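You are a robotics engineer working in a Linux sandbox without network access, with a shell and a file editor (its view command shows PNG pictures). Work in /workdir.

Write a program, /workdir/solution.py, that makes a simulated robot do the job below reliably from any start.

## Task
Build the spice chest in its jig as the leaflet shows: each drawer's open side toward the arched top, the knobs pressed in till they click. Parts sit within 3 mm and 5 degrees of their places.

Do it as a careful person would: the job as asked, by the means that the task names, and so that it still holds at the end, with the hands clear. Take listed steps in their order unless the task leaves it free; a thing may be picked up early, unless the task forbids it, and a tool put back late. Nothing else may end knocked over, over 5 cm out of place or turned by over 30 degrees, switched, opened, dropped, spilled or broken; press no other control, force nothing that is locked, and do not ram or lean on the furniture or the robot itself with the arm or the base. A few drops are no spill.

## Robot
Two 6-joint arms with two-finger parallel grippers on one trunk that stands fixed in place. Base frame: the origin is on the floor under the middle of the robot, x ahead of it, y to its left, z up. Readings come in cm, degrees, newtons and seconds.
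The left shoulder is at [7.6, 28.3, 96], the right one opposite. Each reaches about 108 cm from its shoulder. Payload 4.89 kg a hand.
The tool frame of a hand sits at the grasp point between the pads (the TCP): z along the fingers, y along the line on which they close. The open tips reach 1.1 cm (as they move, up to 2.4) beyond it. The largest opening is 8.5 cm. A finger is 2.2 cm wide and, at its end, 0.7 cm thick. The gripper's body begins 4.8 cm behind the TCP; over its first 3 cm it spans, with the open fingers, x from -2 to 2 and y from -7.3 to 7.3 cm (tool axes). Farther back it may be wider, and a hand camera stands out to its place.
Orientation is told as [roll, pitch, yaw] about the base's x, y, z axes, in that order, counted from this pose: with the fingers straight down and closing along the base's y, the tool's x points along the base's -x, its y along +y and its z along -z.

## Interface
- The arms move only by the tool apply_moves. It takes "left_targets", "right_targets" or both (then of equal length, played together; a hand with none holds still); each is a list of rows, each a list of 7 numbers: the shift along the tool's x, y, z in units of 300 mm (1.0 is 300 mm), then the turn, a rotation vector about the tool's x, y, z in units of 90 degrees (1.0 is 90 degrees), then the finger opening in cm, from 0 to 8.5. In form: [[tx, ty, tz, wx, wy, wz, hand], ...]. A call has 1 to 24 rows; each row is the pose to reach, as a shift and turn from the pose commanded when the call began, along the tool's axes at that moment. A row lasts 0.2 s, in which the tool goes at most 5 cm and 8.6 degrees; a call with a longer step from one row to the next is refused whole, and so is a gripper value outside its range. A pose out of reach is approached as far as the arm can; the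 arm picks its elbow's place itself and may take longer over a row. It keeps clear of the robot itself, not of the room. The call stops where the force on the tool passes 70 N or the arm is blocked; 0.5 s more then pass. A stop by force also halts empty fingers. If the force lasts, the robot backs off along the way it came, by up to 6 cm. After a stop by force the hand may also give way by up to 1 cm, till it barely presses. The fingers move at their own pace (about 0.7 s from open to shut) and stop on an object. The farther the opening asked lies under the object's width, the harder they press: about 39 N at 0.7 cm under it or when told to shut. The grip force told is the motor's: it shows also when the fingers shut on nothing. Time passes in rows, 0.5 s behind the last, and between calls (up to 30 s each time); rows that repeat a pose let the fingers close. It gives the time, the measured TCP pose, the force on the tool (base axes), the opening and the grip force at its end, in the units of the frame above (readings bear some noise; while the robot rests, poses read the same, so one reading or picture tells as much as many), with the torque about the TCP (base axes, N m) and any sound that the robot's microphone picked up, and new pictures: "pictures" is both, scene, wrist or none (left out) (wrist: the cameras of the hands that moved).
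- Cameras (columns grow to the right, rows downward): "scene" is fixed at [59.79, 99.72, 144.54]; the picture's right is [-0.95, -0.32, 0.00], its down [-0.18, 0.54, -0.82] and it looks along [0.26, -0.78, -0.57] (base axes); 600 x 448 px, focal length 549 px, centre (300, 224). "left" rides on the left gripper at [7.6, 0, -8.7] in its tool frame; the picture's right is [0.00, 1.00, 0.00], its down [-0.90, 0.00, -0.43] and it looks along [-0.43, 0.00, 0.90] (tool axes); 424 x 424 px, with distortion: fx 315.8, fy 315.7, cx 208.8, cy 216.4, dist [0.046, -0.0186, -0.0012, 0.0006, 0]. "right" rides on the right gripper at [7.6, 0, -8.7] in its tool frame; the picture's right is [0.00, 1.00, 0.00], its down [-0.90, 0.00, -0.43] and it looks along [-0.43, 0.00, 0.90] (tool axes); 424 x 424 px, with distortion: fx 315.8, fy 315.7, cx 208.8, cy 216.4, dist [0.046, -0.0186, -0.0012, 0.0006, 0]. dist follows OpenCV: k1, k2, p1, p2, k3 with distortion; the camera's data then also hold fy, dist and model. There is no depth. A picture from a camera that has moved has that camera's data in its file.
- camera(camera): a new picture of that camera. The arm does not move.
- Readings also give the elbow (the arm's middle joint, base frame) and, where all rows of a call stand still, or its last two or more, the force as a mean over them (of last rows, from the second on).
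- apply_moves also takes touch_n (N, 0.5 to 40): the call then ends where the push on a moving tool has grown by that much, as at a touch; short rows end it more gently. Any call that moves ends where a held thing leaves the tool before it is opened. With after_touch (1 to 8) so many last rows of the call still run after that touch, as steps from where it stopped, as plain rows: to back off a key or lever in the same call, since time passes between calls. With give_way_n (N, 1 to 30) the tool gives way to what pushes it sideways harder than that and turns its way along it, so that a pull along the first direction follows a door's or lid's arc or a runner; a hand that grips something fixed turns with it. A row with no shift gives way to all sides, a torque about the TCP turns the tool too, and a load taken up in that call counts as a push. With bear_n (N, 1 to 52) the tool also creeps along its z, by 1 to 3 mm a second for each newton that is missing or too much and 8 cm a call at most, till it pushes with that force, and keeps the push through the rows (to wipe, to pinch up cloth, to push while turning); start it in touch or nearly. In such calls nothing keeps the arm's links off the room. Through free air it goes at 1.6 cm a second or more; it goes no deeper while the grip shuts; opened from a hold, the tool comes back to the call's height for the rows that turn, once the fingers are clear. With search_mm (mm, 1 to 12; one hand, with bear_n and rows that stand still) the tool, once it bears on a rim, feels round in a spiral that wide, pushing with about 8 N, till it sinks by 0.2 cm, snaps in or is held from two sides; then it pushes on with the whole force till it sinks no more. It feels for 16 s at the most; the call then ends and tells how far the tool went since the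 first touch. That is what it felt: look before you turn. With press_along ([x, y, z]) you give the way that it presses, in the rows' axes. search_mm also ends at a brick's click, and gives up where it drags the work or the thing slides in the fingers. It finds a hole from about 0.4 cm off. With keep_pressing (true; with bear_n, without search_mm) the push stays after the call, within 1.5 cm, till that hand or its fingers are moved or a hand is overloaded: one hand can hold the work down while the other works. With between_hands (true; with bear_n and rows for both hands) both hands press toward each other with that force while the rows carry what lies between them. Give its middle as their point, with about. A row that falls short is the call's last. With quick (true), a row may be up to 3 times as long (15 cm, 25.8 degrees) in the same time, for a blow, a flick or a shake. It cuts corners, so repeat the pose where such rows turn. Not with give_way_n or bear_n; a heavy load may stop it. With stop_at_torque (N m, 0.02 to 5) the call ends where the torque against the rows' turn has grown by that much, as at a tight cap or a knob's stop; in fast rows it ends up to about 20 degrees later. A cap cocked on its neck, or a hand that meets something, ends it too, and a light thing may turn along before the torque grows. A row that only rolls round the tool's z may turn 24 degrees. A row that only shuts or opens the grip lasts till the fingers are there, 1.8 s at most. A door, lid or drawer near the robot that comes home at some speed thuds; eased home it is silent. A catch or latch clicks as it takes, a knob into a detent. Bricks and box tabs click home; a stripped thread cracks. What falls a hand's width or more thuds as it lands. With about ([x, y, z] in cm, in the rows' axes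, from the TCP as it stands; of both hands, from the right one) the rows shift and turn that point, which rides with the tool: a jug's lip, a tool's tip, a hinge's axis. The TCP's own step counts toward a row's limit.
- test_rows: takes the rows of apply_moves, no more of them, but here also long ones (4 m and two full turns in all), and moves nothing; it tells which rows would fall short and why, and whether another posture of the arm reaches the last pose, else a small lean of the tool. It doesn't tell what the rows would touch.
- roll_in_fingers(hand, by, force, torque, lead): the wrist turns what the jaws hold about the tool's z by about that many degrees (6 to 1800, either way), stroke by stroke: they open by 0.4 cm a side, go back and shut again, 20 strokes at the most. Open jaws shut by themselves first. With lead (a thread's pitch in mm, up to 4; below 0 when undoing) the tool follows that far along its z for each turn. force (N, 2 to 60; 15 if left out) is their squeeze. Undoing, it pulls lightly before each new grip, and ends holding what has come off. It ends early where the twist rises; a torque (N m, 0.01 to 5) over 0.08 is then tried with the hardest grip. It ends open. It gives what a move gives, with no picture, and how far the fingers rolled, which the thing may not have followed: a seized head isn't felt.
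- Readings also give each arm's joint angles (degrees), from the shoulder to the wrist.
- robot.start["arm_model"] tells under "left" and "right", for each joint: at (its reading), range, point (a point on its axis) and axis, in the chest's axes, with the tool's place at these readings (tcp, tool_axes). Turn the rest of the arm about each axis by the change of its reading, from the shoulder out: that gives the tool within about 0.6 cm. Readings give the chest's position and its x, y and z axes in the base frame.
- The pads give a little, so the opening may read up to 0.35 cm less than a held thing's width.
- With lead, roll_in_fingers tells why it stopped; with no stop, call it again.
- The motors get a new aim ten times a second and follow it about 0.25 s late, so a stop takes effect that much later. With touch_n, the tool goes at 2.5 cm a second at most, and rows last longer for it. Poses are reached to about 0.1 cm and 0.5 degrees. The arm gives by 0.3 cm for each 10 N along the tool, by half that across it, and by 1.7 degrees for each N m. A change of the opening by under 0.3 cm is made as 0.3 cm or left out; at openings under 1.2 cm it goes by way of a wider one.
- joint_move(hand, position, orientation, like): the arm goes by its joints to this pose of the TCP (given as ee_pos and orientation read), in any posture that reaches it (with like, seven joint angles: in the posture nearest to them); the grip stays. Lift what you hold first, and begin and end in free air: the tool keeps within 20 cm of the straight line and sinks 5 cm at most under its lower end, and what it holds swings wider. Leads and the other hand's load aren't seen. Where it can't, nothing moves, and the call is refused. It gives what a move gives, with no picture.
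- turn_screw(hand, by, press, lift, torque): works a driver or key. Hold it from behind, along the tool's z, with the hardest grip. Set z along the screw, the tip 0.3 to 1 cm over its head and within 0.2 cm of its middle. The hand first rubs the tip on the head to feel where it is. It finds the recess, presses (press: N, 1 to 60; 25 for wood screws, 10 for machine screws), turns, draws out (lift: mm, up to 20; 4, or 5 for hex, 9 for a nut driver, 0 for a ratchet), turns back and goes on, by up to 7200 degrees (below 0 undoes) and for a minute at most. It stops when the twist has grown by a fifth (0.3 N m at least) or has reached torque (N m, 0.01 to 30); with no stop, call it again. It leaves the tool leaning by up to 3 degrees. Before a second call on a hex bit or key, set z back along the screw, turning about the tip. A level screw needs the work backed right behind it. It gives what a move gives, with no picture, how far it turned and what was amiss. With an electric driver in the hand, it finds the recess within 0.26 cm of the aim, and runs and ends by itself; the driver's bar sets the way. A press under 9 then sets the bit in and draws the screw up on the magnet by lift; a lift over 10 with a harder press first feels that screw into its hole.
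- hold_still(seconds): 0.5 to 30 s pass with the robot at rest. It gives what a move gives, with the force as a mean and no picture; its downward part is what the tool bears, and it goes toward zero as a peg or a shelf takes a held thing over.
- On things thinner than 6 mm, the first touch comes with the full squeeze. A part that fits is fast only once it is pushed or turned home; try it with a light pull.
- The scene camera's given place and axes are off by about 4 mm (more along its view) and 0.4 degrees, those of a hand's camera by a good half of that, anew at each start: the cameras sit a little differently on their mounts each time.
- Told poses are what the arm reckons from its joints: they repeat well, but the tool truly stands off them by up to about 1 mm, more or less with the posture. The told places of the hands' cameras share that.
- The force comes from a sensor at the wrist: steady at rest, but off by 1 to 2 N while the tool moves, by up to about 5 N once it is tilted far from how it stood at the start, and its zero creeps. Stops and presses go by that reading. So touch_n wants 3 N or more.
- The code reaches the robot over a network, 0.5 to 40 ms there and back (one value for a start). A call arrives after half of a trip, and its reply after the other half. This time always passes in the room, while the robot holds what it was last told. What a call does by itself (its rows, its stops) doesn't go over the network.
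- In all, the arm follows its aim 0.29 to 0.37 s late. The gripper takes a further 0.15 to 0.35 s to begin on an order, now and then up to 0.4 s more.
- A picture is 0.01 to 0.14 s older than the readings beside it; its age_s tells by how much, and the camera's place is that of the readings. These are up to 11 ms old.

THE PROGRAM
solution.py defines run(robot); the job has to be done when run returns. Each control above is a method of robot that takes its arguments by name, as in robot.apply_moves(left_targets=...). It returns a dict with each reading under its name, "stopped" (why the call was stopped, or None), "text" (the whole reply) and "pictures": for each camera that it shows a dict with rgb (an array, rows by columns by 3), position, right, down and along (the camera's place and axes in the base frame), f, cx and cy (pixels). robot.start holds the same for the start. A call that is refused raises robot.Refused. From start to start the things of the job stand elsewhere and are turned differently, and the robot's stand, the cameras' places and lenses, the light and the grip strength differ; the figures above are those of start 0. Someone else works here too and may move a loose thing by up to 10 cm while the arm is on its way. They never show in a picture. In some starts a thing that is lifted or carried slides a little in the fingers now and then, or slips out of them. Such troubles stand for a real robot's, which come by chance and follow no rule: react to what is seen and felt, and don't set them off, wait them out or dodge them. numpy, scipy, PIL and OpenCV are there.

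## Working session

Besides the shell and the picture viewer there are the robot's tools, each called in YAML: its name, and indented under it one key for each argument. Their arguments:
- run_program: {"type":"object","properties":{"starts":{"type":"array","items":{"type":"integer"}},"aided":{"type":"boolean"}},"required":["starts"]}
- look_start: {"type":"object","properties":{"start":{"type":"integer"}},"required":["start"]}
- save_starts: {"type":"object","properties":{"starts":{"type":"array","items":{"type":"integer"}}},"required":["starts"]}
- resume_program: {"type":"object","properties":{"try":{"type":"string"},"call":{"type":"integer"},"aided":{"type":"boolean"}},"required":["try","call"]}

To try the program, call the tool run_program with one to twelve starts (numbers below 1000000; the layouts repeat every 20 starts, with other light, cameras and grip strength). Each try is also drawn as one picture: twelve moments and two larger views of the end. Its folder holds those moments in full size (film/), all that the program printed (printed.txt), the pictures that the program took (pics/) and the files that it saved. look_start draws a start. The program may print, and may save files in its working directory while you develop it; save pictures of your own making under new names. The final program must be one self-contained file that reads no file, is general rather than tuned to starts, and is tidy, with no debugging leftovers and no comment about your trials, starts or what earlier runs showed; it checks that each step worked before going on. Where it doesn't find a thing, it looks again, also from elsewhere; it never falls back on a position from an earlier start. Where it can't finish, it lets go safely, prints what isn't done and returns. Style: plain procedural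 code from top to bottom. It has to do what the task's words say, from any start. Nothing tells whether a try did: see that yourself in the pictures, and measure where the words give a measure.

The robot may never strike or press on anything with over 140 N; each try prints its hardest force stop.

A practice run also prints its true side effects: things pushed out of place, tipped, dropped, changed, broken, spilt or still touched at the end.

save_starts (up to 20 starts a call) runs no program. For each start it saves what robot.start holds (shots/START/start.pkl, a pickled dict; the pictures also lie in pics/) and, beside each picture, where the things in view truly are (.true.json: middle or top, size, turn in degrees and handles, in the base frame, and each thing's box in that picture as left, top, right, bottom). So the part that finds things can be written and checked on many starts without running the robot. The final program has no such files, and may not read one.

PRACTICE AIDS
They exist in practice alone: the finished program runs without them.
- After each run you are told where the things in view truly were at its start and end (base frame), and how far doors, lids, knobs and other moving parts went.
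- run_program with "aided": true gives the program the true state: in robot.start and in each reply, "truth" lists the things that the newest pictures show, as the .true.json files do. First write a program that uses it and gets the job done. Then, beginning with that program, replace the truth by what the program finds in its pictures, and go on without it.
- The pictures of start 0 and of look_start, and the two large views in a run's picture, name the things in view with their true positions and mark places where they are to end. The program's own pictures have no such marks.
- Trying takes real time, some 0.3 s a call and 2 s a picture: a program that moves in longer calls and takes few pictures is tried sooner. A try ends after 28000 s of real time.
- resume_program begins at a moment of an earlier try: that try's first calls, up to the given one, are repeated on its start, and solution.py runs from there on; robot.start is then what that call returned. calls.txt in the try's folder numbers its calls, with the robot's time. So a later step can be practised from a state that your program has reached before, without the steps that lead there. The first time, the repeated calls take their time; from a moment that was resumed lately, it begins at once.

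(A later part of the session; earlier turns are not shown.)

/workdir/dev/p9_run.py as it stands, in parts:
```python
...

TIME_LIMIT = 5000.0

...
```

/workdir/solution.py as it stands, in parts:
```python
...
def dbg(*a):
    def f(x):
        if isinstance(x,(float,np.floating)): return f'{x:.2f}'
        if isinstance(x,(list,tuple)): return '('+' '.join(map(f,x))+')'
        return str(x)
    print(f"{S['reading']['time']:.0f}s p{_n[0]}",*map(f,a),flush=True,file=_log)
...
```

```bash
cd /workdir/dev; python3 final.py; cp ../solution.py final_c.py; for s in 343 352; do grep "carry\|over\|TROUBLE\|put down\|NO WAY\|seek\|CRASH\|OFF" ../runs/055_start$s/log.txt | cut -c1-130 | head -42; echo; done; grep -n "knob does not go in" -B26 ../runs/054_start323/log.txt | grep -v "find\|pairing" | sed -n 1,50p | cut -c1-190
```

```text
unused globals []
unused in search {'row'}
2263 lines; longest 140 over 140: 0 []
111s p18 carry side 1.50 True ([82 30 92] [82 30 95] [85 12 95] [85 12 87]) 49 4.64 10
123s p18 over side 0.00 None [84.92 12.46 86.91]
123s p18 TROUBLE fake None
130s p18 carry side 1.50 True ([85 12 98] [ 85  12 101]) 4 0.91 1
132s p18 carry side 1.50 True ([ 85  12 101] [ 85  12 101]) 4 0.70 1
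141s p18 over side 5.00 None [84.96 12.5  86.91]
179s p25 carry side 1.50 True ([75 28 92] [75 28 99] [ 84 -10  99] [ 85 -11  87]) 22 7.59 11
185s p25 TROUBLE a part slipped out of the fingers stopped in row 23 (left hand): the held thing left the tool; the commanded pose
208s p28 seek side True 3
243s p31 carry end 1.50 True ([94 33 92] [94 33 98] [91  1 95]) 15 5.39 6
248s p31 over end 0.00 None [90.73  0.87 94.68]
248s p31 TROUBLE fake None
252s p31 carry end 1.50 True ([90  1 98] [ 89   2 101] [ 82  49 101] [82 49 90]) 23 7.98 10
265s p31 put down False [82.07 48.85 80.9 ] [0.06 0.02 0.08] [-2.06 -1.36  1.93]
287s p34 seek end True 3
331s p35 carry end 1.50 True ([82 49 90] [82 49 96] [91  1 93]) 19 5.17 6
336s p35 over end 0.00 None [90.81  0.84 93.42]
382s p44 carry end 1.50 True ([86 31 91] [86 31 97] [79  1 94]) 14 3.84 6
386s p44 over end 0.00 None [79.19  0.82 93.89]
430s p53 carry shelf 1.50 True ([90 32 91] [90 32 96] [85  1 93]) 14 3.95 6
434s p53 over shelf 0.00 None [85.09  0.8  93.4 ]
434s p53 TROUBLE fake None
438s p53 carry shelf 1.50 True ([84  1 97] [ 83   2 103]) 4 1.20 1
440s p53 carry shelf 1.50 True ([ 83   2 103] [ 83   2 103]) 4 0.81 1
447s p53 over shelf 5.00 None [85.04  0.85 93.48]
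484s p62 carry divider 1.50 True ([78 32 91] [78 32 97]) 4 1.29 1
486s p62 carry divider 1.50 True ([78 32 97] [82  5 97]) 41 4.42 1
498s p62 over divider 0.00 None [82.13  4.63 93.45]
498s p62 TROUBLE fake None
502s p62 carry divider 1.50 True ([82  5 97] [ 82   5 100] [ 81  42 100] [81 42 89]) 41 10.15 10
518s p62 put down True [81.05 41.87 79.7 ] [0.03 0.02 0.32] [-0.5 -0.3  0.4]
536s p65 seek divider True 3
572s p66 carry divider 1.50 True ([77 38 90] [77 38 97]) 4 1.38 1
574s p66 carry divider 1.50 True ([77 38 97] [82  5 97]) 11 3.94 1
580s p66 over divider 0.00 None [82.17  4.62 93.43]
616s p75 carry divider 1.50 True ([70 29 91] [70 29 97]) 4 1.99 1
623s p75 carry divider 1.50 True ([70 29 97] [82 -3 97]) 12 5.46 1
629s p75 over divider 0.00 None [82.13 -3.02 93.41]
683s p85 CRASH KeyboardInterrupt()

112s p18 carry side 1.50 True ([87 42 92] [85 23 99] [85 23 87]) 18 4.46 9
117s p18 over side 0.00 None [84.88 22.53 86.92]
117s p18 TROUBLE fake None
124s p18 carry side 1.50 True ([85 23 98] [ 85  59 101] [85 59 89]) 17 4.84 8
135s p18 put down False [84.9  58.87 80.4 ] [0.01 0.04 0.03] [ 0.37 -0.04  0.09]
155s p21 seek side True 3
188s p22 carry side 1.50 True ([85 59 91] [85 59 94] [85 23 94] [85 23 87]) 19 3.89 10
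193s p22 over side 0.00 None [84.95 22.54 86.94]
241s p31 carry side 1.50 True ([80 41 92] [80 41 95] [85 -1 95] [85 -1 87]) 21 5.22 10
247s p31 over side 0.00 None [84.85 -0.79 86.87]
281s p38 carry end 1.50 True ([97 45 92] [96 45 97] [91 11 94]) 15 5.90 6
286s p38 over end 0.00 None [90.69 10.84 93.92]
286s p38 TROUBLE fake None
294s p38 carry end 1.50 True ([91 11 98] [ 89  11 103]) 4 1.35 1
296s p38 carry end 1.50 True ([ 89  11 103] [ 89  11 103]) 4 0.89 1
302s p38 over end 5.00 None [90.74 10.9  93.95]
351s p47 carry end 1.50 True ([91 43 92] [91 43 97] [79 11 94]) 15 4.54 6
355s p47 over end 0.00 None [79.07 10.91 93.99]
400s p56 carry shelf 1.50 True ([95 44 91] [ 85  11 100] [85 11 93]) 15 4.88 6
405s p56 over shelf 0.00 None [84.91 10.82 93.45]
405s p56 TROUBLE fake None
409s p56 carry shelf 0.16 True ([85 11 97] [85 32 97] [85 32 89]) 19 5.00 58
420s p56 put down True [84.88 31.86 79.7 ] [0.03 0.01 1.14] [ 0.7 -0.4  1.1]
445s p59 seek shelf True 3
484s p60 carry shelf 1.50 True ([85 32 91] [85 32 97] [85 11 94]) 18 4.53 6
489s p60 over shelf 0.00 None [84.83 10.8  93.93]
535s p71 carry divider 1.50 True ([84 39 91] [84 39 97]) 4 0.92 1
537s p71 carry divider 1.50 True ([84 39 97] [88 15 97]) 40 3.86 1
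550s p71 over divider 0.00 None [87.74 14.66 93.41]
550s p71 TROUBLE fake None
554s p71 carry divider 1.50 True ([88 15 97] [ 88  15 101]) 4 1.09 1
556s p71 carry divider 1.50 True ([ 88  15 101] [ 88  15 101]) 4 0.79 1
562s p71 over divider 5.00 None [87.78 14.59 93.42]
607s p80 carry divider 1.50 True ([76 37 91] [76 37 97]) 4 1.40 1
609s p80 carry divider -0.31 False ([76 37 97] [87  7 97]) 40 4.44 60
616s p80 carry divider 1.50 True ([76 37 97] [87  7 97]) 40 4.44 1
628s p80 over divider 0.00 None [87.68  6.89 93.54]
672s p90 TROUBLE the drawer is not rightly in the fingers None
696s p93 seek drawer True 3
728s p95 CRASH KeyboardInterrupt()

336-963s p161 plan knob right [ 95.34 -50.04  74.99] tilt 29.51 60.00 camera up -0.87 2.00 via None [-2.85  0.  ]
337-971s p162 before pick knob right 0.99 81.00 [-0.27  0.08 -0.02] [3.41 0.06 0.5 ]
338-976s p162 gripped 1.96 [-0.54  0.17  4.46] [ 0.22 -0.1   0.11] [-0.05  0.03  0.02]
339-978s p162 lifted None 1.96 [-0.08  0.24  2.29]
340-983s p162 carry knob 1.50 True ([ 95 -50  80] [81  0 97] [81  0 90]) 22 4.15 37
341-993s p164 held 0.91 79.00 [ 0.01 -0.03 -0.02] [0.02 0.85 0.  ] 0.94 0.86 (0.70 0.60)
342-996s p166 held 0.91 78.00 [ 0. -0.  0.] [0.03 2.25 0.01] 0.89 0.93 ()
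343-996s p166 aim off [ 0.03 -0.01  0.07] [-0.18  2.2   0.15] seat [-2.86 -0.08  8.8 ]
344-999s p166 probe (0 0) None [-0.85 -0.49  8.78] -0.22 [0.06 0.01 0.5 ] [-0.02  0.7   0.09]
345-1003s p168 held 0.95 78.00 [-0.03  0.02 -0.02] [0.01 0.41 0.  ] 0.95 0.96 ()
346-1003s p168 aim off [0.01 0.02 0.01] [0.01 0.6  0.11] seat [-2.86 -0.07  8.8 ]
347-1007s p168 probe (0 0.03) None [-0.04 -0.49  9.17] -0.04 [0.03 0.01 0.46] [-0.15  0.3   0.06]
348-1010s p170 held 0.90 83.00 [-0.01  0.03  0.04] [ 0.04 -1.04  0.01] 0.96 0.96 ()
349-1010s p170 aim off [ 0.03  0.04 -0.  ] [-0.13 -1.34  0.17] seat [-2.85 -0.06  8.8 ]
350-1014s p170 probe (0 -0.06) None [-0.07 -0.41  9.69] -0.06 [ 0.04 -0.06  0.5 ] [-0.07  0.36 -0.31]
351-1017s p172 held 0.93 83.00 [ 0.01 -0.03  0.01] [ 0.04 -0.27  0.01] 0.96 0.94 ()
352-1017s p172 aim off [-0.01  0.03  0.03] [-0.01 -0.51 -0.28] seat [-2.85 -0.06  8.8 ]
353-1021s p172 probe (0.06 0) None [-0.01  0.24  8.7 ] -0.02 [0.05 0.03 0.53] [-0.22  0.59  0.16]
354-1025s p174 held 0.91 81.00 [-0.03  0.02 -0.02] [0.03 0.09 0.01] 0.91 0.95 ()
355-1025s p174 aim off [-0.    0.04  0.03] [-0.18  0.08  0.18] seat [-2.84 -0.06  8.8 ]
356-1028s p174 probe (-0.06 0) None [-0.49 -0.92  8.32] -0.21 [-0.07  0.04  0.49] [-0.23  0.58  0.17]
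357-1032s p176 held 0.90 81.00 [-0.02 -0.02  0.  ] [ 0.02 -0.35  0.01] 0.89 0.94 ()
358-1032s p176 aim off [-0.05 -0.04 -0.  ] [ 0.18 -0.17 -0.2 ] seat [-2.84 -0.05  8.79]
359-1036s p176 probe (0 0.08) None [-0.44  0.11  8.21] -0.12 [0.02 0.08 0.5 ] [ 0.12  0.43 -0.22]
360:1037s p176 TROUBLE the knob does not go in None
361-1040s p176 carry knob 1.50 True ([81  0 89] [81  0 90]) 4 0.48 1
362-1044s p178 held 0.89 80.00 [-0.03 -0.01 -0.02] [ 0.02 -2.85  0.01] 0.91 0.85 (0.70)
363-1047s p180 held 0.92 77.00 [ 0.07 -0.02  0.01] [ 0.    3.81 -0.  ] 0.90 0.92 ()
364-1047s p180 aim off [ 0.12 -0.03  0.08] [ 0.01  3.79 -0.24] seat [-2.82 -0.06  8.79]
365-1051s p180 probe (0 0) None [-0.76  0.34  9.35] -0.01 [-0.01 -0.04  0.49] [ 0.05  0.69 -0.03]
366-1054s p182 held 0.92 84.00 [-0.01  0.04 -0.01] [-0.   -1.19  0.  ] 0.96 0.95 ()
367-1054s p182 aim off [-0.   -0.01  0.03] [ 0.16 -1.1   0.  ] seat [-2.82 -0.05  8.79]
368-1058s p182 probe (0 0.03) None [-0.24 -0.82  8.53] -0.10 [ 0.03 -0.    0.5 ] [-0.26  0.41 -0.02]
369-1062s p184 held 0.90 80.00 [-0.01 -0.02 -0.01] [ 0.04 -0.07  0.01] 0.96 0.95 ()
370-1062s p184 aim off [-0.04 -0.01 -0.01] [-0.17 -0.16  0.01] seat [-2.81 -0.05  8.78]
371-1065s p184 probe (0 -0.06) None [-0.33  0.44  8.46] -0.12 [ 0.   -0.01  0.48] [-0.22  0.34 -0.01]
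372-1069s p186 held 0.90 81.00 [-0.04  0.02  0.01] [ 0.01 -0.22  0.01] 0.91 0.94 ()
373-1069s p186 aim off [-0.03  0.   -0.03] [ 0.27 -0.28  0.05] seat [-2.8  -0.04  8.78]
374-1072s p186 probe (0.06 0) None [-0.24 -0.69  8.79] -0.12 [0.02 0.04 0.52] [ 0.01  0.82 -0.03]
375-1076s p188 held 0.93 75.00 [0.08 0.01 0.  ] [0.02 2.89 0.  ] 0.92 0.93 ()
376-1076s p188 aim off [ 0.05  0.03 -0.01] [0.12 3.11 0.01] seat [-2.79 -0.04  8.78]
377-1080s p188 probe (-0.06 0) None [-1.53 -0.58  8.75] 0.03 [-0.08  0.01  0.48] [-0.09  0.71 -0.06]
378-1083s p190 held 0.96 76.00 [-0.   -0.03  0.  ] [ 0.03 -1.02  0.01] 0.96 0.95 ()
379-1083s p190 aim off [-0.03 -0.02  0.06] [-0.02 -0.81 -0.03] seat [-2.78 -0.04  8.78]
380-1087s p190 probe (0 0.08) None [0.35 0.03 9.15] -0.06 [-0.    0.02  0.5 ] [-0.29  0.19 -0.01]
381:1089s p190 TROUBLE the knob does not go in None
382-1092s p190 carry knob 1.50 True ([81  0 89] [81  0 90]) 4 0.48 1
383-1096s p192 held 0.89 73.00 [-0.02  0.17  0.12] [0.06 5.23 0.01] 0.80 0.88 (0.60 0.60 0.50 0.60 0.70 0.60 0.60 0.60)
384-1098s p194 held 0.95 82.00 [ 0.01 -0.18 -0.1 ] [-0.02 -7.01  0.  ] 0.99 0.91 ()
385-1098s p194 aim off [ 0.02 -0.19 -0.09] [ 0.1  -6.8   0.04] seat [-2.79 -0.04  8.78]
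```

```bash
cd /workdir/dev; sed -i 's/^TIME_LIMIT = 5000.0/TIME_LIMIT = 4000.0/' p9_run.py; python3 final.py; cp ../solution.py final_c.py; grep -c "DBG\|dbg(\|checkpoint\|pickle\|open(" ../solution.py; grep -n "open(" ../solution.py | head
```

```text
unused globals []
unused in search {'row'}
2263 lines; longest 140 over 140: 0 []
0
```

run_program:
  starts: [344,347]

```text
start 344: the program ran to its end; ended at 1388 s after 637 calls; force stops 0; side effects: none; picture: runs/056_start344/film.png
truly, at the start (base frame, cm): divider middle [73.8, 38.9, 78.4], turned -95.0 degrees; side board middle [77.6, 38.5, 78.7], turned -95.0 degrees; divider middle [81.5, 38.2, 78.4], turned 85.0 degrees; side board middle [85.4, 37.8, 78.7], turned 85.0 degrees; end board middle [89.3, 37.5, 78.4], turned -95.0 degrees; notched shelf board middle [93.2, 37.1, 78.4], turned -95.0 degrees; end board middle [97.1, 36.8, 78.4], turned 85.0 degrees; spice drawer middle [85.6, -19.2, 77.6], turned 122.0 degrees; spice drawer middle [107.5, -33.1, 77.6], turned -119.0 degrees; spice drawer middle [89.3, -29.2, 77.6], turned -140.0 degrees; spice drawer middle [98.9, -22.0, 77.6], turned 177.0 degrees; spice drawer middle [74.6, -38.3, 77.6], turned -142.0 degrees; spice drawer middle [94.9, -42.3, 77.6], turned 55.0 degrees; turned knob middle [96.9, -14.6, 75.0], turned 156.0 degrees; turned knob middle [85.8, -12.2, 74.8], turned 26.0 degrees; turned knob middle [79.8, -15.1, 74.8], turned -26.0 degrees
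truly, at the end (base frame, cm): divider middle [85.0, 2.0, 79.9], turned -180.0 degrees; side board middle [85.0, 17.6, 79.5], turned 180.0 degrees; divider middle [85.0, 9.8, 79.9], turned 0.0 degrees; side board middle [85.0, -5.7, 79.5], turned 0.0 degrees; end board middle [79.2, 5.9, 79.9], turned -90.0 degrees; notched shelf board middle [85.0, 5.9, 79.9], turned -90.0 degrees; end board middle [90.8, 5.9, 79.9], turned 90.0 degrees; spice drawer middle [82.2, 5.8, 79.9], turned -90.0 degrees; spice drawer middle [87.9, 13.6, 79.9], turned -90.0 degrees; spice drawer middle [87.8, 5.8, 79.9], turned -90.0 degrees; spice drawer middle [82.1, 13.6, 79.9], turned -89.0 degrees; spice drawer middle [87.8, -1.8, 79.9], turned -90.0 degrees; spice drawer middle [82.1, -1.8, 79.9], turned -90.0 degrees; turned knob middle [87.9, 13.6, 84.2], turned -141.0 degrees; turned knob middle [87.8, 5.8, 84.2], turned 22.0 degrees; turned knob middle [82.1, -1.8, 84.2], turned -87.0 degrees
The spice chest is built.

start 347: the program ran to its end; ended at 1467 s after 673 calls; force stops 0; side effects: none; picture: runs/056_start347/film.png
truly, at the start (base frame, cm): divider middle [75.9, 37.5, 78.4], turned -95.0 degrees; side board middle [79.8, 37.2, 78.7], turned -95.0 degrees; divider middle [83.7, 36.8, 78.4], turned 85.0 degrees; side board middle [87.6, 36.5, 78.7], turned 85.0 degrees; end board middle [91.5, 36.2, 78.4], turned -95.0 degrees; notched shelf board middle [95.4, 35.9, 78.4], turned -95.0 degrees; end board middle [99.3, 35.6, 78.4], turned 85.0 degrees; spice drawer middle [79.4, -12.9, 77.6], turned 178.0 degrees; spice drawer middle [78.1, -44.9, 77.6], turned 31.0 degrees; spice drawer middle [88.4, -25.3, 77.6], turned 52.0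 degrees; spice drawer middle [96.8, -14.0, 77.6], turned -59.0 degrees; spice drawer middle [88.1, -34.8, 77.6], turned 154.0 degrees; spice drawer middle [106.8, -32.3, 77.6], turned -19.0 degrees; turned knob middle [66.3, -36.8, 75.0], turned 57.0 degrees; turned knob middle [68.2, -28.6, 75.0], turned 71.0 degrees; turned knob middle [62.4, -30.7, 75.0], turned 61.0 degrees
truly, at the end (base frame, cm): divider middle [85.0, 9.8, 79.9], turned 180.0 degrees; side board middle [85.0, 17.6, 79.5], turned 180.0 degrees; divider middle [85.0, 2.1, 79.9], turned 0.0 degrees; side board middle [85.0, -5.7, 79.5], turned 0.0 degrees; end board middle [79.2, 5.9, 79.9], turned -90.0 degrees; notched shelf board middle [85.0, 5.9, 79.9], turned -90.0 degrees; end board middle [90.8, 5.9, 79.9], turned 90.0 degrees; spice drawer middle [87.9, 13.6, 79.9], turned -90.0 degrees; spice drawer middle [87.9, -1.8, 79.9], turned -90.0 degrees; spice drawer middle [82.2, -1.7, 79.9], turned -90.0 degrees; spice drawer middle [87.9, 5.9, 79.9], turned -90.0 degrees; spice drawer middle [82.2, 5.9, 79.9], turned -90.0 degrees; spice drawer middle [82.2, 13.6, 79.9], turned -90.0 degrees; turned knob middle [87.9, -1.8, 84.2], turned -139.0 degrees; turned knob middle [87.9, 13.6, 84.2], turned -105.0 degrees; turned knob middle [82.2, 13.6, 84.2], turned -149.0 degrees
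The spice chest is built.
```

run_program:
  starts: [345,346,348,349,350,351,353,354,355,356,357,361]

```text
start 345: the program ran to its end; ended at 1556 s after 654 calls; force stops 0; side effects: none; picture: runs/057_start345/film.png
truly, at the start (base frame, cm): divider middle [70.5, 38.7, 78.4], turned -72.0 degrees; side board middle [74.2, 39.9, 78.7], turned -72.0 degrees; divider middle [77.9, 41.1, 78.4], turned 108.0 degrees; side board middle [81.6, 42.3, 78.7], turned 108.0 degrees; end board middle [85.3, 43.6, 78.4], turned -72.0 degrees; notched shelf board middle [89.0, 44.8, 78.4], turned -72.0 degrees; end board middle [92.7, 46.0, 78.4], turned 108.0 degrees; spice drawer middle [91.8, -17.3, 77.6], turned -112.0 degrees; spice drawer middle [86.4, -27.2, 77.6], turned 112.0 degrees; spice drawer middle [87.2, -37.0, 77.6], turned -63.0 degrees; spice drawer middle [100.8, -9.1, 77.6], turned 89.0 degrees; spice drawer middle [97.6, -30.2, 77.6], turned -92.0 degrees; spice drawer middle [101.3, -42.9, 77.6], turned -170.0 degrees; turned knob middle [76.7, -42.4, 75.0], turned -27.0 degrees; turned knob middle [70.7, -15.1, 75.0], turned -139.0 degrees; turned knob middle [62.1, -9.0, 75.6], turned -11.0 degrees
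truly, at the end (base frame, cm): divider middle [85.1, 9.7, 79.9], turned 0.0 degrees; side board middle [85.1, -5.7, 79.5], turned 0.0 degrees; divider middle [85.1, 2.1, 79.9], turned 180.0 degrees; side board middle [85.1, 17.6, 79.5], turned -180.0 degrees; end board middle [79.2, 5.9, 79.9], turned -90.0 degrees; notched shelf board middle [85.1, 5.9, 79.9], turned -90.0 degrees; end board middle [90.9, 5.9, 79.9], turned 90.0 degrees; spice drawer middle [88.0, -1.8, 79.9], turned -90.0 degrees; spice drawer middle [82.2, -1.8, 79.9], turned -90.0 degrees; spice drawer middle [82.3, 5.9, 79.9], turned -90.0 degrees; spice drawer middle [88.0, 13.7, 79.9], turned -90.0 degrees; spice drawer middle [88.0, 5.9, 79.9], turned -90.0 degrees; spice drawer middle [82.3, 13.7, 79.9], turned -90.0 degrees; turned knob middle [82.2, -1.8, 84.2], turned -82.0 degrees; turned knob middle [88.0, 13.7, 84.2], turned -117.0 degrees; turned knob middle [82.3, 5.9, 84.2], turned 6.0 degrees
The spice chest is built.

start 346: the program ran to its end; ended at 1543 s after 680 calls; force stops 0; side effects: none; picture: runs/057_start346/film.png
truly, at the start (base frame, cm): divider middle [70.7, 43.1, 78.4], turned -94.0 degrees; side board middle [74.6, 42.8, 78.7], turned -94.0 degrees; divider middle [78.4, 42.5, 78.4], turned 86.0 degrees; side board middle [82.3, 42.2, 78.7], turned 86.0 degrees; end board middle [86.2, 41.9, 78.4], turned -94.0 degrees; notched shelf board middle [90.1, 41.6, 78.4], turned -94.0 degrees; end board middle [94.0, 41.3, 78.4], turned 86.0 degrees; spice drawer middle [70.3, -5.3, 77.6], turned -22.0 degrees; spice drawer middle [80.6, -46.1, 77.6], turned 64.0 degrees; spice drawer middle [84.9, -19.0, 77.6], turned -179.0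 degrees; spice drawer middle [97.4, -22.3, 77.6], turned -86.0 degrees; spice drawer middle [71.5, -41.1, 77.6], turned 94.0 degrees; spice drawer middle [103.0, -34.6, 77.6], turned 50.0 degrees; turned knob middle [73.9, -32.4, 75.0], turned -14.0 degrees; turned knob middle [87.4, -11.7, 74.8], turned -98.0 degrees; turned knob middle [66.5, -31.7, 75.0], turned 85.0 degrees
truly, at the end (base frame, cm): divider middle [85.0, 9.8, 79.9], turned 180.0 degrees; side board middle [85.1, 17.6, 79.5], turned -180.0 degrees; divider middle [85.1, 2.1, 79.9], turned 0.0 degrees; side board middle [85.1, -5.7, 79.5], turned 0.0 degrees; end board middle [79.2, 6.0, 79.9], turned -90.0 degrees; notched shelf board middle [85.1, 6.0, 79.9], turned -90.0 degrees; end board middle [90.9, 5.9, 79.9], turned 90.0 degrees; spice drawer middle [82.1, 13.7, 79.9], turned -90.0 degrees; spice drawer middle [82.2, 6.0, 79.9], turned -90.0 degrees; spice drawer middle [88.0, -1.8, 79.9], turned -90.0 degrees; spice drawer middle [88.0, 5.9, 79.9], turned -90.0 degrees; spice drawer middle [82.2, -1.7, 79.9], turned -90.0 degrees; spice drawer middle [87.9, 13.6, 79.9], turned -90.0 degrees; turned knob middle [82.1, 13.7, 84.2], turned -16.0 degrees; turned knob middle [88.0, 5.9, 84.2], turned 4.0 degrees; turned knob middle [88.0, -1.8, 84.2], turned -166.0 degrees
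The spice chest is built.

start 348: the program ran to its end; ended at 1638 s after 685 calls; force stops 0; side effects: none; picture: runs/057_start348/film.png
truly, at the start (base frame, cm): divider middle [66.2, 37.4, 78.4], turned -67.0 degrees; side board middle [69.8, 38.9, 78.7], turned -67.0 degrees; divider middle [73.4, 40.4, 78.4], turned 113.0 degrees; side board middle [77.0, 41.9, 78.7], turned 113.0 degrees; end board middle [80.6, 43.4, 78.4], turned -67.0 degrees; notched shelf board middle [84.2, 44.9, 78.4], turned -67.0 degrees; end board middle [87.8, 46.4, 78.4], turned 113.0 degrees; spice drawer middle [79.5, -9.1, 77.6], turned 112.0 degrees; spice drawer middle [75.1, -41.4, 77.6], turned -41.0 degrees; spice drawer middle [96.6, -38.6, 77.6], turned 22.0 degrees; spice drawer middle [92.1, -17.4, 77.6], turned -160.0 degrees; spice drawer middle [104.7, -18.6, 77.6], turned 13.0 degrees; spice drawer middle [101.7, -28.8, 77.6], turned -130.0 degrees; turned knob middle [62.2, 8.5, 75.0], turned -116.0 degrees; turned knob middle [72.0, -18.5, 74.8], turned 69.0 degrees; turned knob middle [84.8, -39.3, 75.0], turned 126.0 degrees
truly, at the end (base frame, cm): divider middle [85.0, 14.8, 79.9], turned 0.0 degrees; side board middle [85.0, -0.7, 79.5], turned 0.0 degrees; divider middle [85.0, 7.1, 79.9], turned 0.0 degrees; side board middle [85.0, 22.6, 79.5], turned 180.0 degrees; end board middle [79.2, 11.0, 79.9], turned -90.0 degrees; notched shelf board middle [85.0, 10.9, 79.9], turned -90.0 degrees; end board middle [90.8, 10.9, 79.9], turned 90.0 degrees; spice drawer middle [82.2, 18.7, 79.9], turned -90.0 degrees; spice drawer middle [82.2, 11.0, 79.9], turned -90.0 degrees; spice drawer middle [87.9, 18.6, 79.9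], turned -90.0 degrees; spice drawer middle [82.1, 3.3, 79.9], turned -90.0 degrees; spice drawer middle [87.9, 11.0, 79.9], turned -90.0 degrees; spice drawer middle [87.8, 3.3, 79.9], turned -90.0 degrees; turned knob middle [82.2, 11.0, 84.2], turned 167.0 degrees; turned knob middle [82.2, 18.7, 84.2], turned 176.0 degrees; turned knob middle [87.8, 3.3, 84.2], turned 116.0 degrees
The spice chest is built.

start 349: the program ran to its end; ended at 1401 s after 641 calls; force stops 0; side effects: none; picture: runs/057_start349/film.png
truly, at the start (base frame, cm): divider middle [65.9, 43.9, 78.4], turned -102.0 degrees; side board middle [69.7, 43.0, 78.7], turned -102.0 degrees; divider middle [73.5, 42.2, 78.4], turned 78.0 degrees; side board middle [77.3, 41.3, 78.7], turned 78.0 degrees; end board middle [81.1, 40.5, 78.4], turned -102.0 degrees; notched shelf board middle [84.9, 39.7, 78.4], turned -102.0 degrees; end board middle [88.7, 38.8, 78.4], turned 78.0 degrees; spice drawer middle [65.1, -5.2, 77.6], turned 179.0 degrees; spice drawer middle [105.6, -42.1, 77.6], turned 165.0 degrees; spice drawer middle [92.2, -25.9, 77.6], turned -175.0 degrees; spice drawer middle [103.0, -26.6, 77.6], turned -73.0 degrees; spice drawer middle [76.9, -39.3, 77.6], turned -28.0 degrees; spice drawer middle [88.9, -43.7, 77.6], turned -147.0 degrees; turned knob middle [75.4, -26.2, 75.0], turned -27.0 degrees; turned knob middle [100.8, -17.5, 75.0], turned 142.0 degrees; turned knob middle [70.9, 6.3, 74.8], turned -29.0 degrees
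truly, at the end (base frame, cm): divider middle [85.0, 9.7, 79.9], turned 180.0 degrees; side board middle [85.1, 17.6, 79.5], turned -180.0 degrees; divider middle [85.1, 2.1, 79.9], turned 0.0 degrees; side board middle [85.1, -5.7, 79.5], turned 0.0 degrees; end board middle [79.2, 5.9, 79.9], turned -90.0 degrees; notched shelf board middle [85.1, 5.9, 79.9], turned -90.0 degrees; end board middle [90.9, 5.9, 79.9], turned 90.0 degrees; spice drawer middle [87.9, 13.7, 79.9], turned -90.0 degrees; spice drawer middle [82.3, 13.6, 79.9], turned -90.0 degrees; spice drawer middle [82.2, -1.7, 79.9], turned -90.0 degrees; spice drawer middle [87.9, 5.9, 79.9], turned -90.0 degrees; spice drawer middle [82.2, 5.9, 79.9], turned -90.0 degrees; spice drawer middle [87.9, -1.7, 79.9], turned -90.0 degrees; turned knob middle [87.9, 13.7, 84.2], turned -155.0 degrees; turned knob middle [87.9, 5.9, 84.2], turned 177.0 degrees; turned knob middle [82.2, 5.9, 84.2], turned 53.0 degrees
The spice chest is built.

start 350: the program ran to its end; ended at 1376 s after 625 calls; force stops 0; side effects: none; picture: runs/057_start350/film.png
truly, at the start (base frame, cm): divider middle [76.1, 49.7, 78.4], turned -79.0 degrees; side board middle [79.9, 50.5, 78.7], turned -79.0 degrees; divider middle [83.7, 51.2, 78.4], turned 101.0 degrees; side board middle [87.6, 51.9, 78.7], turned 101.0 degrees; end board middle [91.4, 52.7, 78.4], turned -79.0 degrees; notched shelf board middle [95.2, 53.4, 78.4], turned -79.0 degrees; end board middle [99.1, 54.2, 78.4], turned 101.0 degrees; spice drawer middle [69.3, -1.1, 77.6], turned -20.0 degrees; spice drawer middle [74.3, -27.4, 77.6], turned -133.0 degrees; spice drawer middle [81.4, -38.3, 77.6], turned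 -126.0 degrees; spice drawer middle [89.8, -9.5, 77.6], turned 154.0 degrees; spice drawer middle [87.7, -19.8, 77.6], turned -38.0 degrees; spice drawer middle [103.0, -21.0, 77.6], turned -56.0 degrees; turned knob middle [82.3, -9.2, 75.0], turned -174.0 degrees; turned knob middle [62.2, 12.4, 75.0], turned -161.0 degrees; turned knob middle [99.1, -30.0, 75.0], turned 1.0 degrees
truly, at the end (base frame, cm): divider middle [85.0, 12.1, 79.9], turned 0.0 degrees; side board middle [85.0, 4.3, 79.5], turned 0.0 degrees; divider middle [85.0, 19.8, 79.9], turned -180.0 degrees; side board middle [85.0, 27.6, 79.5], turned -180.0 degrees; end board middle [79.2, 15.9, 79.9], turned -90.0 degrees; notched shelf board middle [85.0, 15.9, 79.9], turned -90.0 degrees; end board middle [90.8, 15.9, 79.9], turned 90.0 degrees; spice drawer middle [87.9, 23.6, 79.9], turned -90.0 degrees; spice drawer middle [87.9, 15.9, 79.9], turned -90.0 degrees; spice drawer middle [82.2, 8.2, 79.9], turned -90.0 degrees; spice drawer middle [82.2, 23.6, 79.9], turned -90.0 degrees; spice drawer middle [87.9, 8.2, 79.9], turned -90.0 degrees; spice drawer middle [82.2, 15.9, 79.9], turned -90.0 degrees; turned knob middle [87.9, 23.6, 84.2], turned -147.0 degrees; turned knob middle [82.2, 15.9, 84.2], turned 166.0 degrees; turned knob middle [82.2, 8.2, 84.2], turned -87.0 degrees
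The spice chest is built.

start 351: the program ran to its end; ended at 1446 s after 653 calls; force stops 0; side effects: none; picture: runs/057_start351/film.png
truly, at the start (base frame, cm): divider middle [66.7, 17.6, 78.4], turned -62.0 degrees; side board middle [70.1, 19.5, 78.7], turned -62.0 degrees; divider middle [73.6, 21.3, 78.4], turned 118.0 degrees; side board middle [77.0, 23.1, 78.7], turned 118.0 degrees; end board middle [80.5, 24.9, 78.4], turned -62.0 degrees; notched shelf board middle [83.9, 26.8, 78.4], turned -62.0 degrees; end board middle [87.4, 28.6, 78.4], turned 118.0 degrees; spice drawer middle [96.1, -56.4, 77.6], turned -64.0 degrees; spice drawer middle [99.4, -36.0, 77.6], turned -95.0 degrees; spice drawer middle [83.0, -48.4, 77.6], turned -166.0 degrees; spice drawer middle [67.5, -3.9, 77.6], turned 39.0 degrees; spice drawer middle [87.2, -37.9, 77.6], turned -174.0 degrees; spice drawer middle [97.2, -46.9, 77.6], turned 84.0 degrees; turned knob middle [66.3, -26.1, 75.0], turned 126.0 degrees; turned knob middle [88.3, -22.6, 75.0], turned -34.0 degrees; turned knob middle [69.9, -46.1, 75.0], turned 165.0 degrees
truly, at the end (base frame, cm): divider middle [85.1, -0.2, 79.9], turned 0.0 degrees; side board middle [85.1, -15.7, 79.5], turned 0.0 degrees; divider middle [85.1, -7.9, 79.9], turned 180.0 degrees; side board middle [85.1, 7.6, 79.5], turned 180.0 degrees; end board middle [79.3, -4.0, 79.9], turned -90.0 degrees; notched shelf board middle [85.1, -4.0, 79.9], turned -90.0 degrees; end board middle [90.9, -4.0, 79.9], turned 90.0 degrees; spice drawer middle [87.9, -4.1, 79.9], turned -90.0 degrees; spice drawer middle [87.9, 3.7, 79.9], turned -90.0 degrees; spice drawer middle [82.2, 3.6, 79.9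], turned -90.0 degrees; spice drawer middle [82.2, -11.7, 79.9], turned -90.0 degrees; spice drawer middle [87.9, -11.8, 79.9], turned -90.0 degrees; spice drawer middle [82.3, -4.0, 79.9], turned -90.0 degrees; turned knob middle [87.9, -11.8, 84.2], turned -163.0 degrees; turned knob middle [87.9, 3.7, 84.2], turned 155.0 degrees; turned knob middle [82.2, 3.6, 84.2], turned -151.0 degrees
The spice chest is built.

start 353: the program ran to its end; ended at 1243 s after 560 calls; force stops 0; side effects: none; picture: runs/057_start353/film.png
truly, at the start (base frame, cm): divider middle [77.1, 41.4, 78.4], turned -99.0 degrees; side board middle [80.9, 40.8, 78.7], turned -99.0 degrees; divider middle [84.8, 40.2, 78.4], turned 81.0 degrees; side board middle [88.6, 39.6, 78.7], turned 81.0 degrees; end board middle [92.5, 39.0, 78.4], turned -99.0 degrees; notched shelf board middle [96.3, 38.4, 78.4], turned -99.0 degrees; end board middle [100.2, 37.8, 78.4], turned 81.0 degrees; spice drawer middle [91.8, -20.6, 77.6], turned 155.0 degrees; spice drawer middle [95.7, -28.9, 77.6], turned 179.0 degrees; spice drawer middle [87.4, -33.0, 77.6], turned 91.0 degrees; spice drawer middle [104.9, -31.6, 77.6], turned -121.0 degrees; spice drawer middle [73.9, -42.7, 77.6], turned 64.0 degrees; spice drawer middle [88.0, -44.7, 77.6], turned -5.0 degrees; turned knob middle [68.0, 11.2, 75.0], turned -131.0 degrees; turned knob middle [62.7, -11.6, 75.6], turned -107.0 degrees; turned knob middle [99.2, -18.2, 75.0], turned 56.0 degrees
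truly, at the end (base frame, cm): divider middle [85.0, 9.8, 79.9], turned 180.0 degrees; side board middle [85.0, 17.6, 79.5], turned 180.0 degrees; divider middle [84.9, 2.1, 79.9], turned 0.0 degrees; side board middle [84.9, -5.7, 79.5], turned 0.0 degrees; end board middle [79.2, 5.9, 79.9], turned -90.0 degrees; notched shelf board middle [85.0, 5.9, 79.9], turned -90.0 degrees; end board middle [90.8, 5.9, 79.9], turned 90.0 degrees; spice drawer middle [82.1, -1.8, 79.9], turned -90.0 degrees; spice drawer middle [82.2, 13.6, 79.9], turned -90.0 degrees; spice drawer middle [82.1, 5.9, 79.9], turned -91.0 degrees; spice drawer middle [87.9, 13.6, 79.9], turned -90.0 degrees; spice drawer middle [87.8, 5.9, 79.9], turned -90.0 degrees; spice drawer middle [87.7, -1.8, 79.9], turned -90.0 degrees; turned knob middle [87.7, -1.8, 84.2], turned 167.0 degrees; turned knob middle [82.2, 13.6, 84.2], turned -91.0 degrees; turned knob middle [82.1, 5.9, 84.2], turned -153.0 degrees
The spice chest is built.

start 354: the program ran to its end; ended at 2846 s after 1059 calls; force stops 0; side effects: chest knob6 on the floor; picture: runs/057_start354/film.png
truly, at the start (base frame, cm): divider middle [66.3, 30.2, 78.4], turned -82.0 degrees; side board middle [70.2, 30.8, 78.7], turned -82.0 degrees; divider middle [74.0, 31.3, 78.4], turned 98.0 degrees; side board middle [77.9, 31.9, 78.7], turned 98.0 degrees; end board middle [81.8, 32.5, 78.4], turned -82.0 degrees; notched shelf board middle [85.6, 33.0, 78.4], turned -82.0 degrees; end board middle [89.5, 33.6, 78.4], turned 98.0 degrees; spice drawer middle [72.7, -54.0, 77.6], turned -73.0 degrees; spice drawer middle [104.5, -21.7, 77.6], turned 140.0 degrees; spice drawer middle [66.4, -43.2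, 77.6], turned 95.0 degrees; spice drawer middle [96.6, -47.6, 77.6], turned -97.0 degrees; spice drawer middle [69.7, -17.5, 77.6], turned 67.0 degrees; spice drawer middle [107.0, -36.6, 77.6], turned -16.0 degrees; turned knob middle [63.1, -30.3, 75.6], turned -2.0 degrees; turned knob middle [76.3, -30.0, 75.0], turned 99.0 degrees; turned knob middle [98.6, -55.4, 75.0], turned -70.0 degrees
truly, at the end (base frame, cm): divider middle [85.0, -0.2, 79.9], turned 0.0 degrees; side board middle [85.0, -15.7, 79.5], turned 0.0 degrees; divider middle [85.0, -7.9, 79.9], turned 180.0 degrees; side board middle [85.0, 7.6, 79.5], turned 180.0 degrees; end board middle [79.2, -4.1, 79.9], turned -90.0 degrees; notched shelf board middle [85.0, -4.1, 79.9], turned -90.0 degrees; end board middle [90.8, -4.1, 79.9], turned 90.0 degrees; spice drawer middle [82.1, 3.6, 79.9], turned -90.0 degrees; spice drawer middle [87.9, 3.6, 79.9], turned -90.0 degrees; spice drawer middle [82.1, -4.0, 79.9], turned -90.0 degrees; spice drawer middle [87.8, -4.1, 79.9], turned -90.0 degrees; spice drawer middle [87.9, -11.8, 79.9], turned -90.0 degrees; spice drawer middle [82.1, -11.7, 79.9], turned -90.0 degrees; turned knob middle [82.1, -11.7, 84.2], turned 30.0 degrees; turned knob middle [87.9, 3.6, 84.2], turned -154.0 degrees; turned knob middle [82.1, 3.6, 84.2], turned -151.0 degrees
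The spice chest is not finished: no knob is to be seen.
Not in place: 1 of 6 (knob).

start 355: the program ran to its end; ended at 1482 s after 651 calls; force stops 0; side effects: none; picture: runs/057_start355/film.png
truly, at the start (base frame, cm): divider middle [73.8, 33.1, 78.4], turned -72.0 degrees; side board middle [77.5, 34.3, 78.7], turned -72.0 degrees; divider middle [81.2, 35.5, 78.4], turned 108.0 degrees; side board middle [85.0, 36.7, 78.7], turned 108.0 degrees; end board middle [88.7, 37.9, 78.4], turned -72.0 degrees; notched shelf board middle [92.4, 39.0, 78.4], turned -72.0 degrees; end board middle [96.1, 40.2, 78.4], turned 108.0 degrees; spice drawer middle [83.3, -46.3, 77.6], turned 157.0 degrees; spice drawer middle [92.0, -35.5, 77.6], turned 180.0 degrees; spice drawer middle [82.5, -16.9, 77.6], turned -123.0 degrees; spice drawer middle [69.2, -0.3, 77.6], turned -127.0 degrees; spice drawer middle [103.2, -22.7, 77.6], turned -53.0 degrees; spice drawer middle [67.2, -35.5, 77.6], turned 13.0 degrees; turned knob middle [67.4, 8.0, 75.0], turned 11.0 degrees; turned knob middle [64.6, -16.4, 75.6], turned -150.0 degrees; turned knob middle [93.9, -10.8, 74.8], turned -29.0 degrees
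truly, at the end (base frame, cm): divider middle [85.0, 9.8, 79.9], turned 0.0 degrees; side board middle [85.0, -5.7, 79.5], turned 0.0 degrees; divider middle [85.0, 2.1, 79.9], turned 180.0 degrees; side board middle [85.0, 17.6, 79.5], turned 180.0 degrees; end board middle [79.2, 6.0, 79.9], turned -90.0 degrees; notched shelf board middle [85.0, 6.0, 79.9], turned -90.0 degrees; end board middle [90.8, 6.0, 79.9], turned 90.0 degrees; spice drawer middle [87.8, -1.7, 79.9], turned -90.0 degrees; spice drawer middle [82.2, 6.0, 79.9], turned -90.0 degrees; spice drawer middle [87.9, 13.7, 79.9], turned -90.0 degrees; spice drawer middle [82.2, 13.6, 79.9], turned -90.0 degrees; spice drawer middle [87.9, 5.9, 79.9], turned -90.0 degrees; spice drawer middle [82.2, -1.7, 79.9], turned -90.0 degrees; turned knob middle [82.2, -1.7, 84.2], turned -76.0 degrees; turned knob middle [82.2, 13.6, 84.2], turned -132.0 degrees; turned knob middle [87.9, 5.9, 84.2], turned -86.0 degrees
The spice chest is built.

start 356: the program ran to its end; ended at 1411 s after 634 calls; force stops 0; side effects: none; picture: runs/057_start356/film.png
truly, at the start (base frame, cm): divider middle [71.0, 32.5, 78.4], turned -80.0 degrees; side board middle [74.9, 33.2, 78.7], turned -80.0 degrees; divider middle [78.7, 33.9, 78.4], turned 100.0 degrees; side board middle [82.5, 34.6, 78.7], turned 100.0 degrees; end board middle [86.4, 35.3, 78.4], turned -80.0 degrees; notched shelf board middle [90.2, 36.0, 78.4], turned -80.0 degrees; end board middle [94.1, 36.7, 78.4], turned 100.0 degrees; spice drawer middle [67.4, 9.9, 77.6], turned 164.0 degrees; spice drawer middle [68.2, -12.7, 77.6], turned 157.0 degrees; spice drawer middle [83.8, -38.3, 77.6], turned -105.0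 degrees; spice drawer middle [86.3, -17.8, 77.6], turned 170.0 degrees; spice drawer middle [104.2, -30.2, 77.6], turned -2.0 degrees; spice drawer middle [95.6, -40.8, 77.6], turned 19.0 degrees; turned knob middle [65.3, -26.6, 75.6], turned -119.0 degrees; turned knob middle [102.8, -42.5, 75.0], turned -61.0 degrees; turned knob middle [63.2, -31.3, 75.0], turned -107.0 degrees
truly, at the end (base frame, cm): divider middle [85.1, -2.9, 79.9], turned 0.0 degrees; side board middle [85.0, -10.7, 79.5], turned 0.0 degrees; divider middle [85.1, 4.8, 79.9], turned 180.0 degrees; side board middle [85.1, 12.6, 79.5], turned 180.0 degrees; end board middle [79.3, 1.0, 79.9], turned -90.0 degrees; notched shelf board middle [85.1, 1.0, 79.9], turned -90.0 degrees; end board middle [90.9, 0.9, 79.9], turned 90.0 degrees; spice drawer middle [82.3, 8.6, 79.9], turned -90.0 degrees; spice drawer middle [88.0, 8.7, 79.9], turned -90.0 degrees; spice drawer middle [88.0, 1.0, 79.9], turned -90.0 degrees; spice drawer middle [88.0, -6.7, 79.9], turned -90.0 degrees; spice drawer middle [82.2, -6.7, 79.9], turned -90.0 degrees; spice drawer middle [82.3, 1.0, 79.9], turned -90.0 degrees; turned knob middle [82.2, -6.7, 84.2], turned -107.0 degrees; turned knob middle [88.0, -6.7, 84.2], turned -167.0 degrees; turned knob middle [88.0, 1.0, 84.2], turned -152.0 degrees
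The spice chest is built.

start 357: the program ran to its end; ended at 1378 s after 619 calls; force stops 0; side effects: none; picture: runs/057_start357/film.png
truly, at the start (base frame, cm): divider middle [69.9, 33.3, 78.4], turned -98.0 degrees; side board middle [73.8, 32.7, 78.7], turned -98.0 degrees; divider middle [77.6, 32.1, 78.4], turned 82.0 degrees; side board middle [81.5, 31.6, 78.7], turned 82.0 degrees; end board middle [85.4, 31.0, 78.4], turned -98.0 degrees; notched shelf board middle [89.2, 30.4, 78.4], turned -98.0 degrees; end board middle [93.1, 29.9, 78.4], turned 82.0 degrees; spice drawer middle [83.5, -23.8, 77.6], turned -145.0 degrees; spice drawer middle [64.5, -37.5, 77.6], turned 84.0 degrees; spice drawer middle [89.3, -35.4, 77.6], turned 13.0 degrees; spice drawer middle [93.3, -25.4, 77.6], turned -90.0 degrees; spice drawer middle [74.9, -48.3, 77.6], turned 148.0 degrees; spice drawer middle [109.4, -46.5, 77.6], turned -143.0 degrees; turned knob middle [91.1, -49.6, 75.0], turned -162.0 degrees; turned knob middle [74.2, -17.0, 75.9], turned 163.0 degrees; turned knob middle [87.0, -42.4, 75.0], turned 12.0 degrees
truly, at the end (base frame, cm): divider middle [85.0, -8.0, 79.9], turned 180.0 degrees; side board middle [85.0, 7.6, 79.5], turned -180.0 degrees; divider middle [85.0, -0.3, 79.9], turned 0.0 degrees; side board middle [85.0, -15.7, 79.5], turned 0.0 degrees; end board middle [79.1, -4.1, 79.9], turned -90.0 degrees; notched shelf board middle [85.0, -4.1, 79.9], turned -90.0 degrees; end board middle [90.8, -4.1, 79.9], turned 90.0 degrees; spice drawer middle [87.9, -11.8, 79.9], turned -90.0 degrees; spice drawer middle [82.2, -4.1, 79.9], turned -90.0 degrees; spice drawer middle [82.1, -11.8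, 79.9], turned -90.0 degrees; spice drawer middle [87.8, -4.2, 79.9], turned -90.0 degrees; spice drawer middle [82.1, 3.5, 79.9], turned -90.0 degrees; spice drawer middle [87.8, 3.6, 79.9], turned -90.0 degrees; turned knob middle [87.8, 3.6, 84.2], turned -179.0 degrees; turned knob middle [82.2, -4.1, 84.2], turned 160.0 degrees; turned knob middle [82.1, -11.8, 84.2], turned -76.0 degrees
The spice chest is built.

start 361: the program ran to its end; ended at 1344 s after 593 calls; force stops 0; side effects: none; picture: runs/057_start361/film.png
truly, at the start (base frame, cm): divider middle [76.4, 34.7, 78.4], turned -74.0 degrees; side board middle [80.2, 35.8, 78.7], turned -74.0 degrees; divider middle [83.9, 36.9, 78.4], turned 106.0 degrees; side board middle [87.7, 38.0, 78.7], turned 106.0 degrees; end board middle [91.4, 39.1, 78.4], turned -74.0 degrees; notched shelf board middle [95.2, 40.2, 78.4], turned -74.0 degrees; end board middle [98.9, 41.3, 78.4], turned 106.0 degrees; spice drawer middle [79.6, -12.5, 77.6], turned -178.0 degrees; spice drawer middle [92.0, -14.9, 77.6], turned -163.0 degrees; spice drawer middle [107.3, -43.5, 77.6], turned -180.0 degrees; spice drawer middle [101.4, -26.1, 77.6], turned 177.0 degrees; spice drawer middle [70.5, -40.1, 77.6], turned -158.0 degrees; spice drawer middle [81.2, -47.3, 77.6], turned -173.0 degrees; turned knob middle [90.2, -26.8, 75.0], turned -62.0 degrees; turned knob middle [92.2, -22.9, 75.0], turned -2.0 degrees; turned knob middle [87.7, -37.2, 75.0], turned -95.0 degrees
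truly, at the end (base frame, cm): divider middle [85.1, 9.8, 79.9], turned 0.0 degrees; side board middle [85.0, -5.7, 79.5], turned 0.0 degrees; divider middle [85.0, 2.1, 79.9], turned 180.0 degrees; side board middle [85.1, 17.6, 79.5], turned 180.0 degrees; end board middle [79.2, 5.9, 79.9], turned -90.0 degrees; notched shelf board middle [85.1, 5.9, 79.9], turned -90.0 degrees; end board middle [90.9, 5.9, 79.9], turned 90.0 degrees; spice drawer middle [87.9, 13.6, 79.9], turned -90.0 degrees; spice drawer middle [82.2, -1.7, 79.9], turned -90.0 degrees; spice drawer middle [82.2, 13.6, 79.9], turned -90.0 degrees; spice drawer middle [82.2, 6.0, 79.9], turned -90.0 degrees; spice drawer middle [87.9, 6.0, 79.9], turned -90.0 degrees; spice drawer middle [87.9, -1.8, 79.9], turned -90.0 degrees; turned knob middle [87.9, -1.8, 84.2], turned 149.0 degrees; turned knob middle [87.9, 13.6, 84.2], turned -108.0 degrees; turned knob middle [87.9, 6.0, 84.2], turned -151.0 degrees
The spice chest is built.
```

```bash
cd /workdir; cmp solution.py dev/final_c.py && echo same; cd runs/057_start354; cat printed.txt; python3 - <<'E'
import re
rows=[l.split() for l in open('calls.txt')]
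# list camera calls with times in the knob phase
t=[(int(r[0]),float(r[1]),r[3]) for r in rows]
print(' '.join(f"{n}:{s:.0f}" for n,s,k in t if k=='camera' and 780<s<1560))
E
ls pics | grep png | sed 's/.png//' | awk -F_ '$1>440 && $1<900' | tr '\n' ' '
```

```text
same
The spice chest is not finished: no knob is to be seen.
Not in place: 1 of 6 (knob).
319:782 320:782 322:786 323:786 326:791 327:791 332:800 333:800 336:807 339:813 346:839 347:839 349:842 350:842 353:848 354:848 359:857 360:857 363:862 367:872 374:899 375:899 377:902 378:902 381:908 382:908 387:917 388:917 391:922 394:927 400:949 402:952 405:957 410:966 413:972 416:978 424:996 426:1001 429:1007 431:1016 434:1021 445:1055 449:1064 455:1086 456:1086 458:1090 459:1090 462:1095 463:1095 468:1104 469:1104 472:1111 474:1115 477:1123 483:1138 484:1138 486:1141 487:1141 492:1150 493:1150 500:1166 503:1172 506:1180 513:1197 514:1197 516:1200 517:1200 522:1209 523:1209 530:1228 532:1232 535:1241 542:1263 543:1263 545:1266 546:1266 551:1275 552:1275 559:1294 561:1298 565:1308 573:1334 574:1334 576:1337 577:1337 582:1346 583:1346 591:1370 593:1374 596:1381 607:1409 609:1412 611:1415 614:1426 616:1439 618:1446 620:1450 623:1457 634:1487 636:1490 638:1495 640:1501 642:1505 645:1513 653:1536 654:1536 656:1539 657:1539 662:1548 663:1548
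442_right 445_right 452_right 454_right 457_right 462_right 465_right 468_right 477_right 479_right 482_right 484_right 487_right 499_right 503_right 509_left 510_right 512_left 513_right 516_left 517_right 523_left 524_right 527_right 529_right 532_right 538_left 539_right 541_left 542_right 547_left 548_right 556_right 559_right 562_right 569_left 570_right 572_left 573_right 578_left 579_right 587_right 589_right 592_right 599_left 600_right 602_left 603_right 608_left 609_right 617_right 619_right 623_right 631_left 632_right 634_left 635_right 640_left 641_right 650_right 652_right 655_right 666_right 668_right 670_right 673_right 676_right 678_right 680_right 683_right 694_right 696_right 698_right 700_right 702_right 705_right 714_left 715_right 717_left 718_right 723_left 724_right 732_left 734_left 737_left 739_left 742_left 745_left 747_left 749_left 752_right 754_right 756_right 758_right 760_left 762_right 764_left 766_right 768_right 770_left 772_left 775_right 777_right 779_right 781_right 783_right 785_left 787_right 789_left 791_right 793_right 795_left 797_left 799_right 801_right 803_right 805_right 808_right 810_left 812_right 814_left 816_right 818_right 820_left 822_left 824_right 826_right 828_right 830_right 832_right 834_left 836_right 838_left 841_right 843_right 845_left 847_left 849_right 851_right 853_right 855_right 857_right 859_left 861_right 864_left 866_right 868_right 870_left 873_left 875_right 877_right 879_right 881_right 883_right 885_left 887_right 890_left 892_right 894_right 896_left 898_left 
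```

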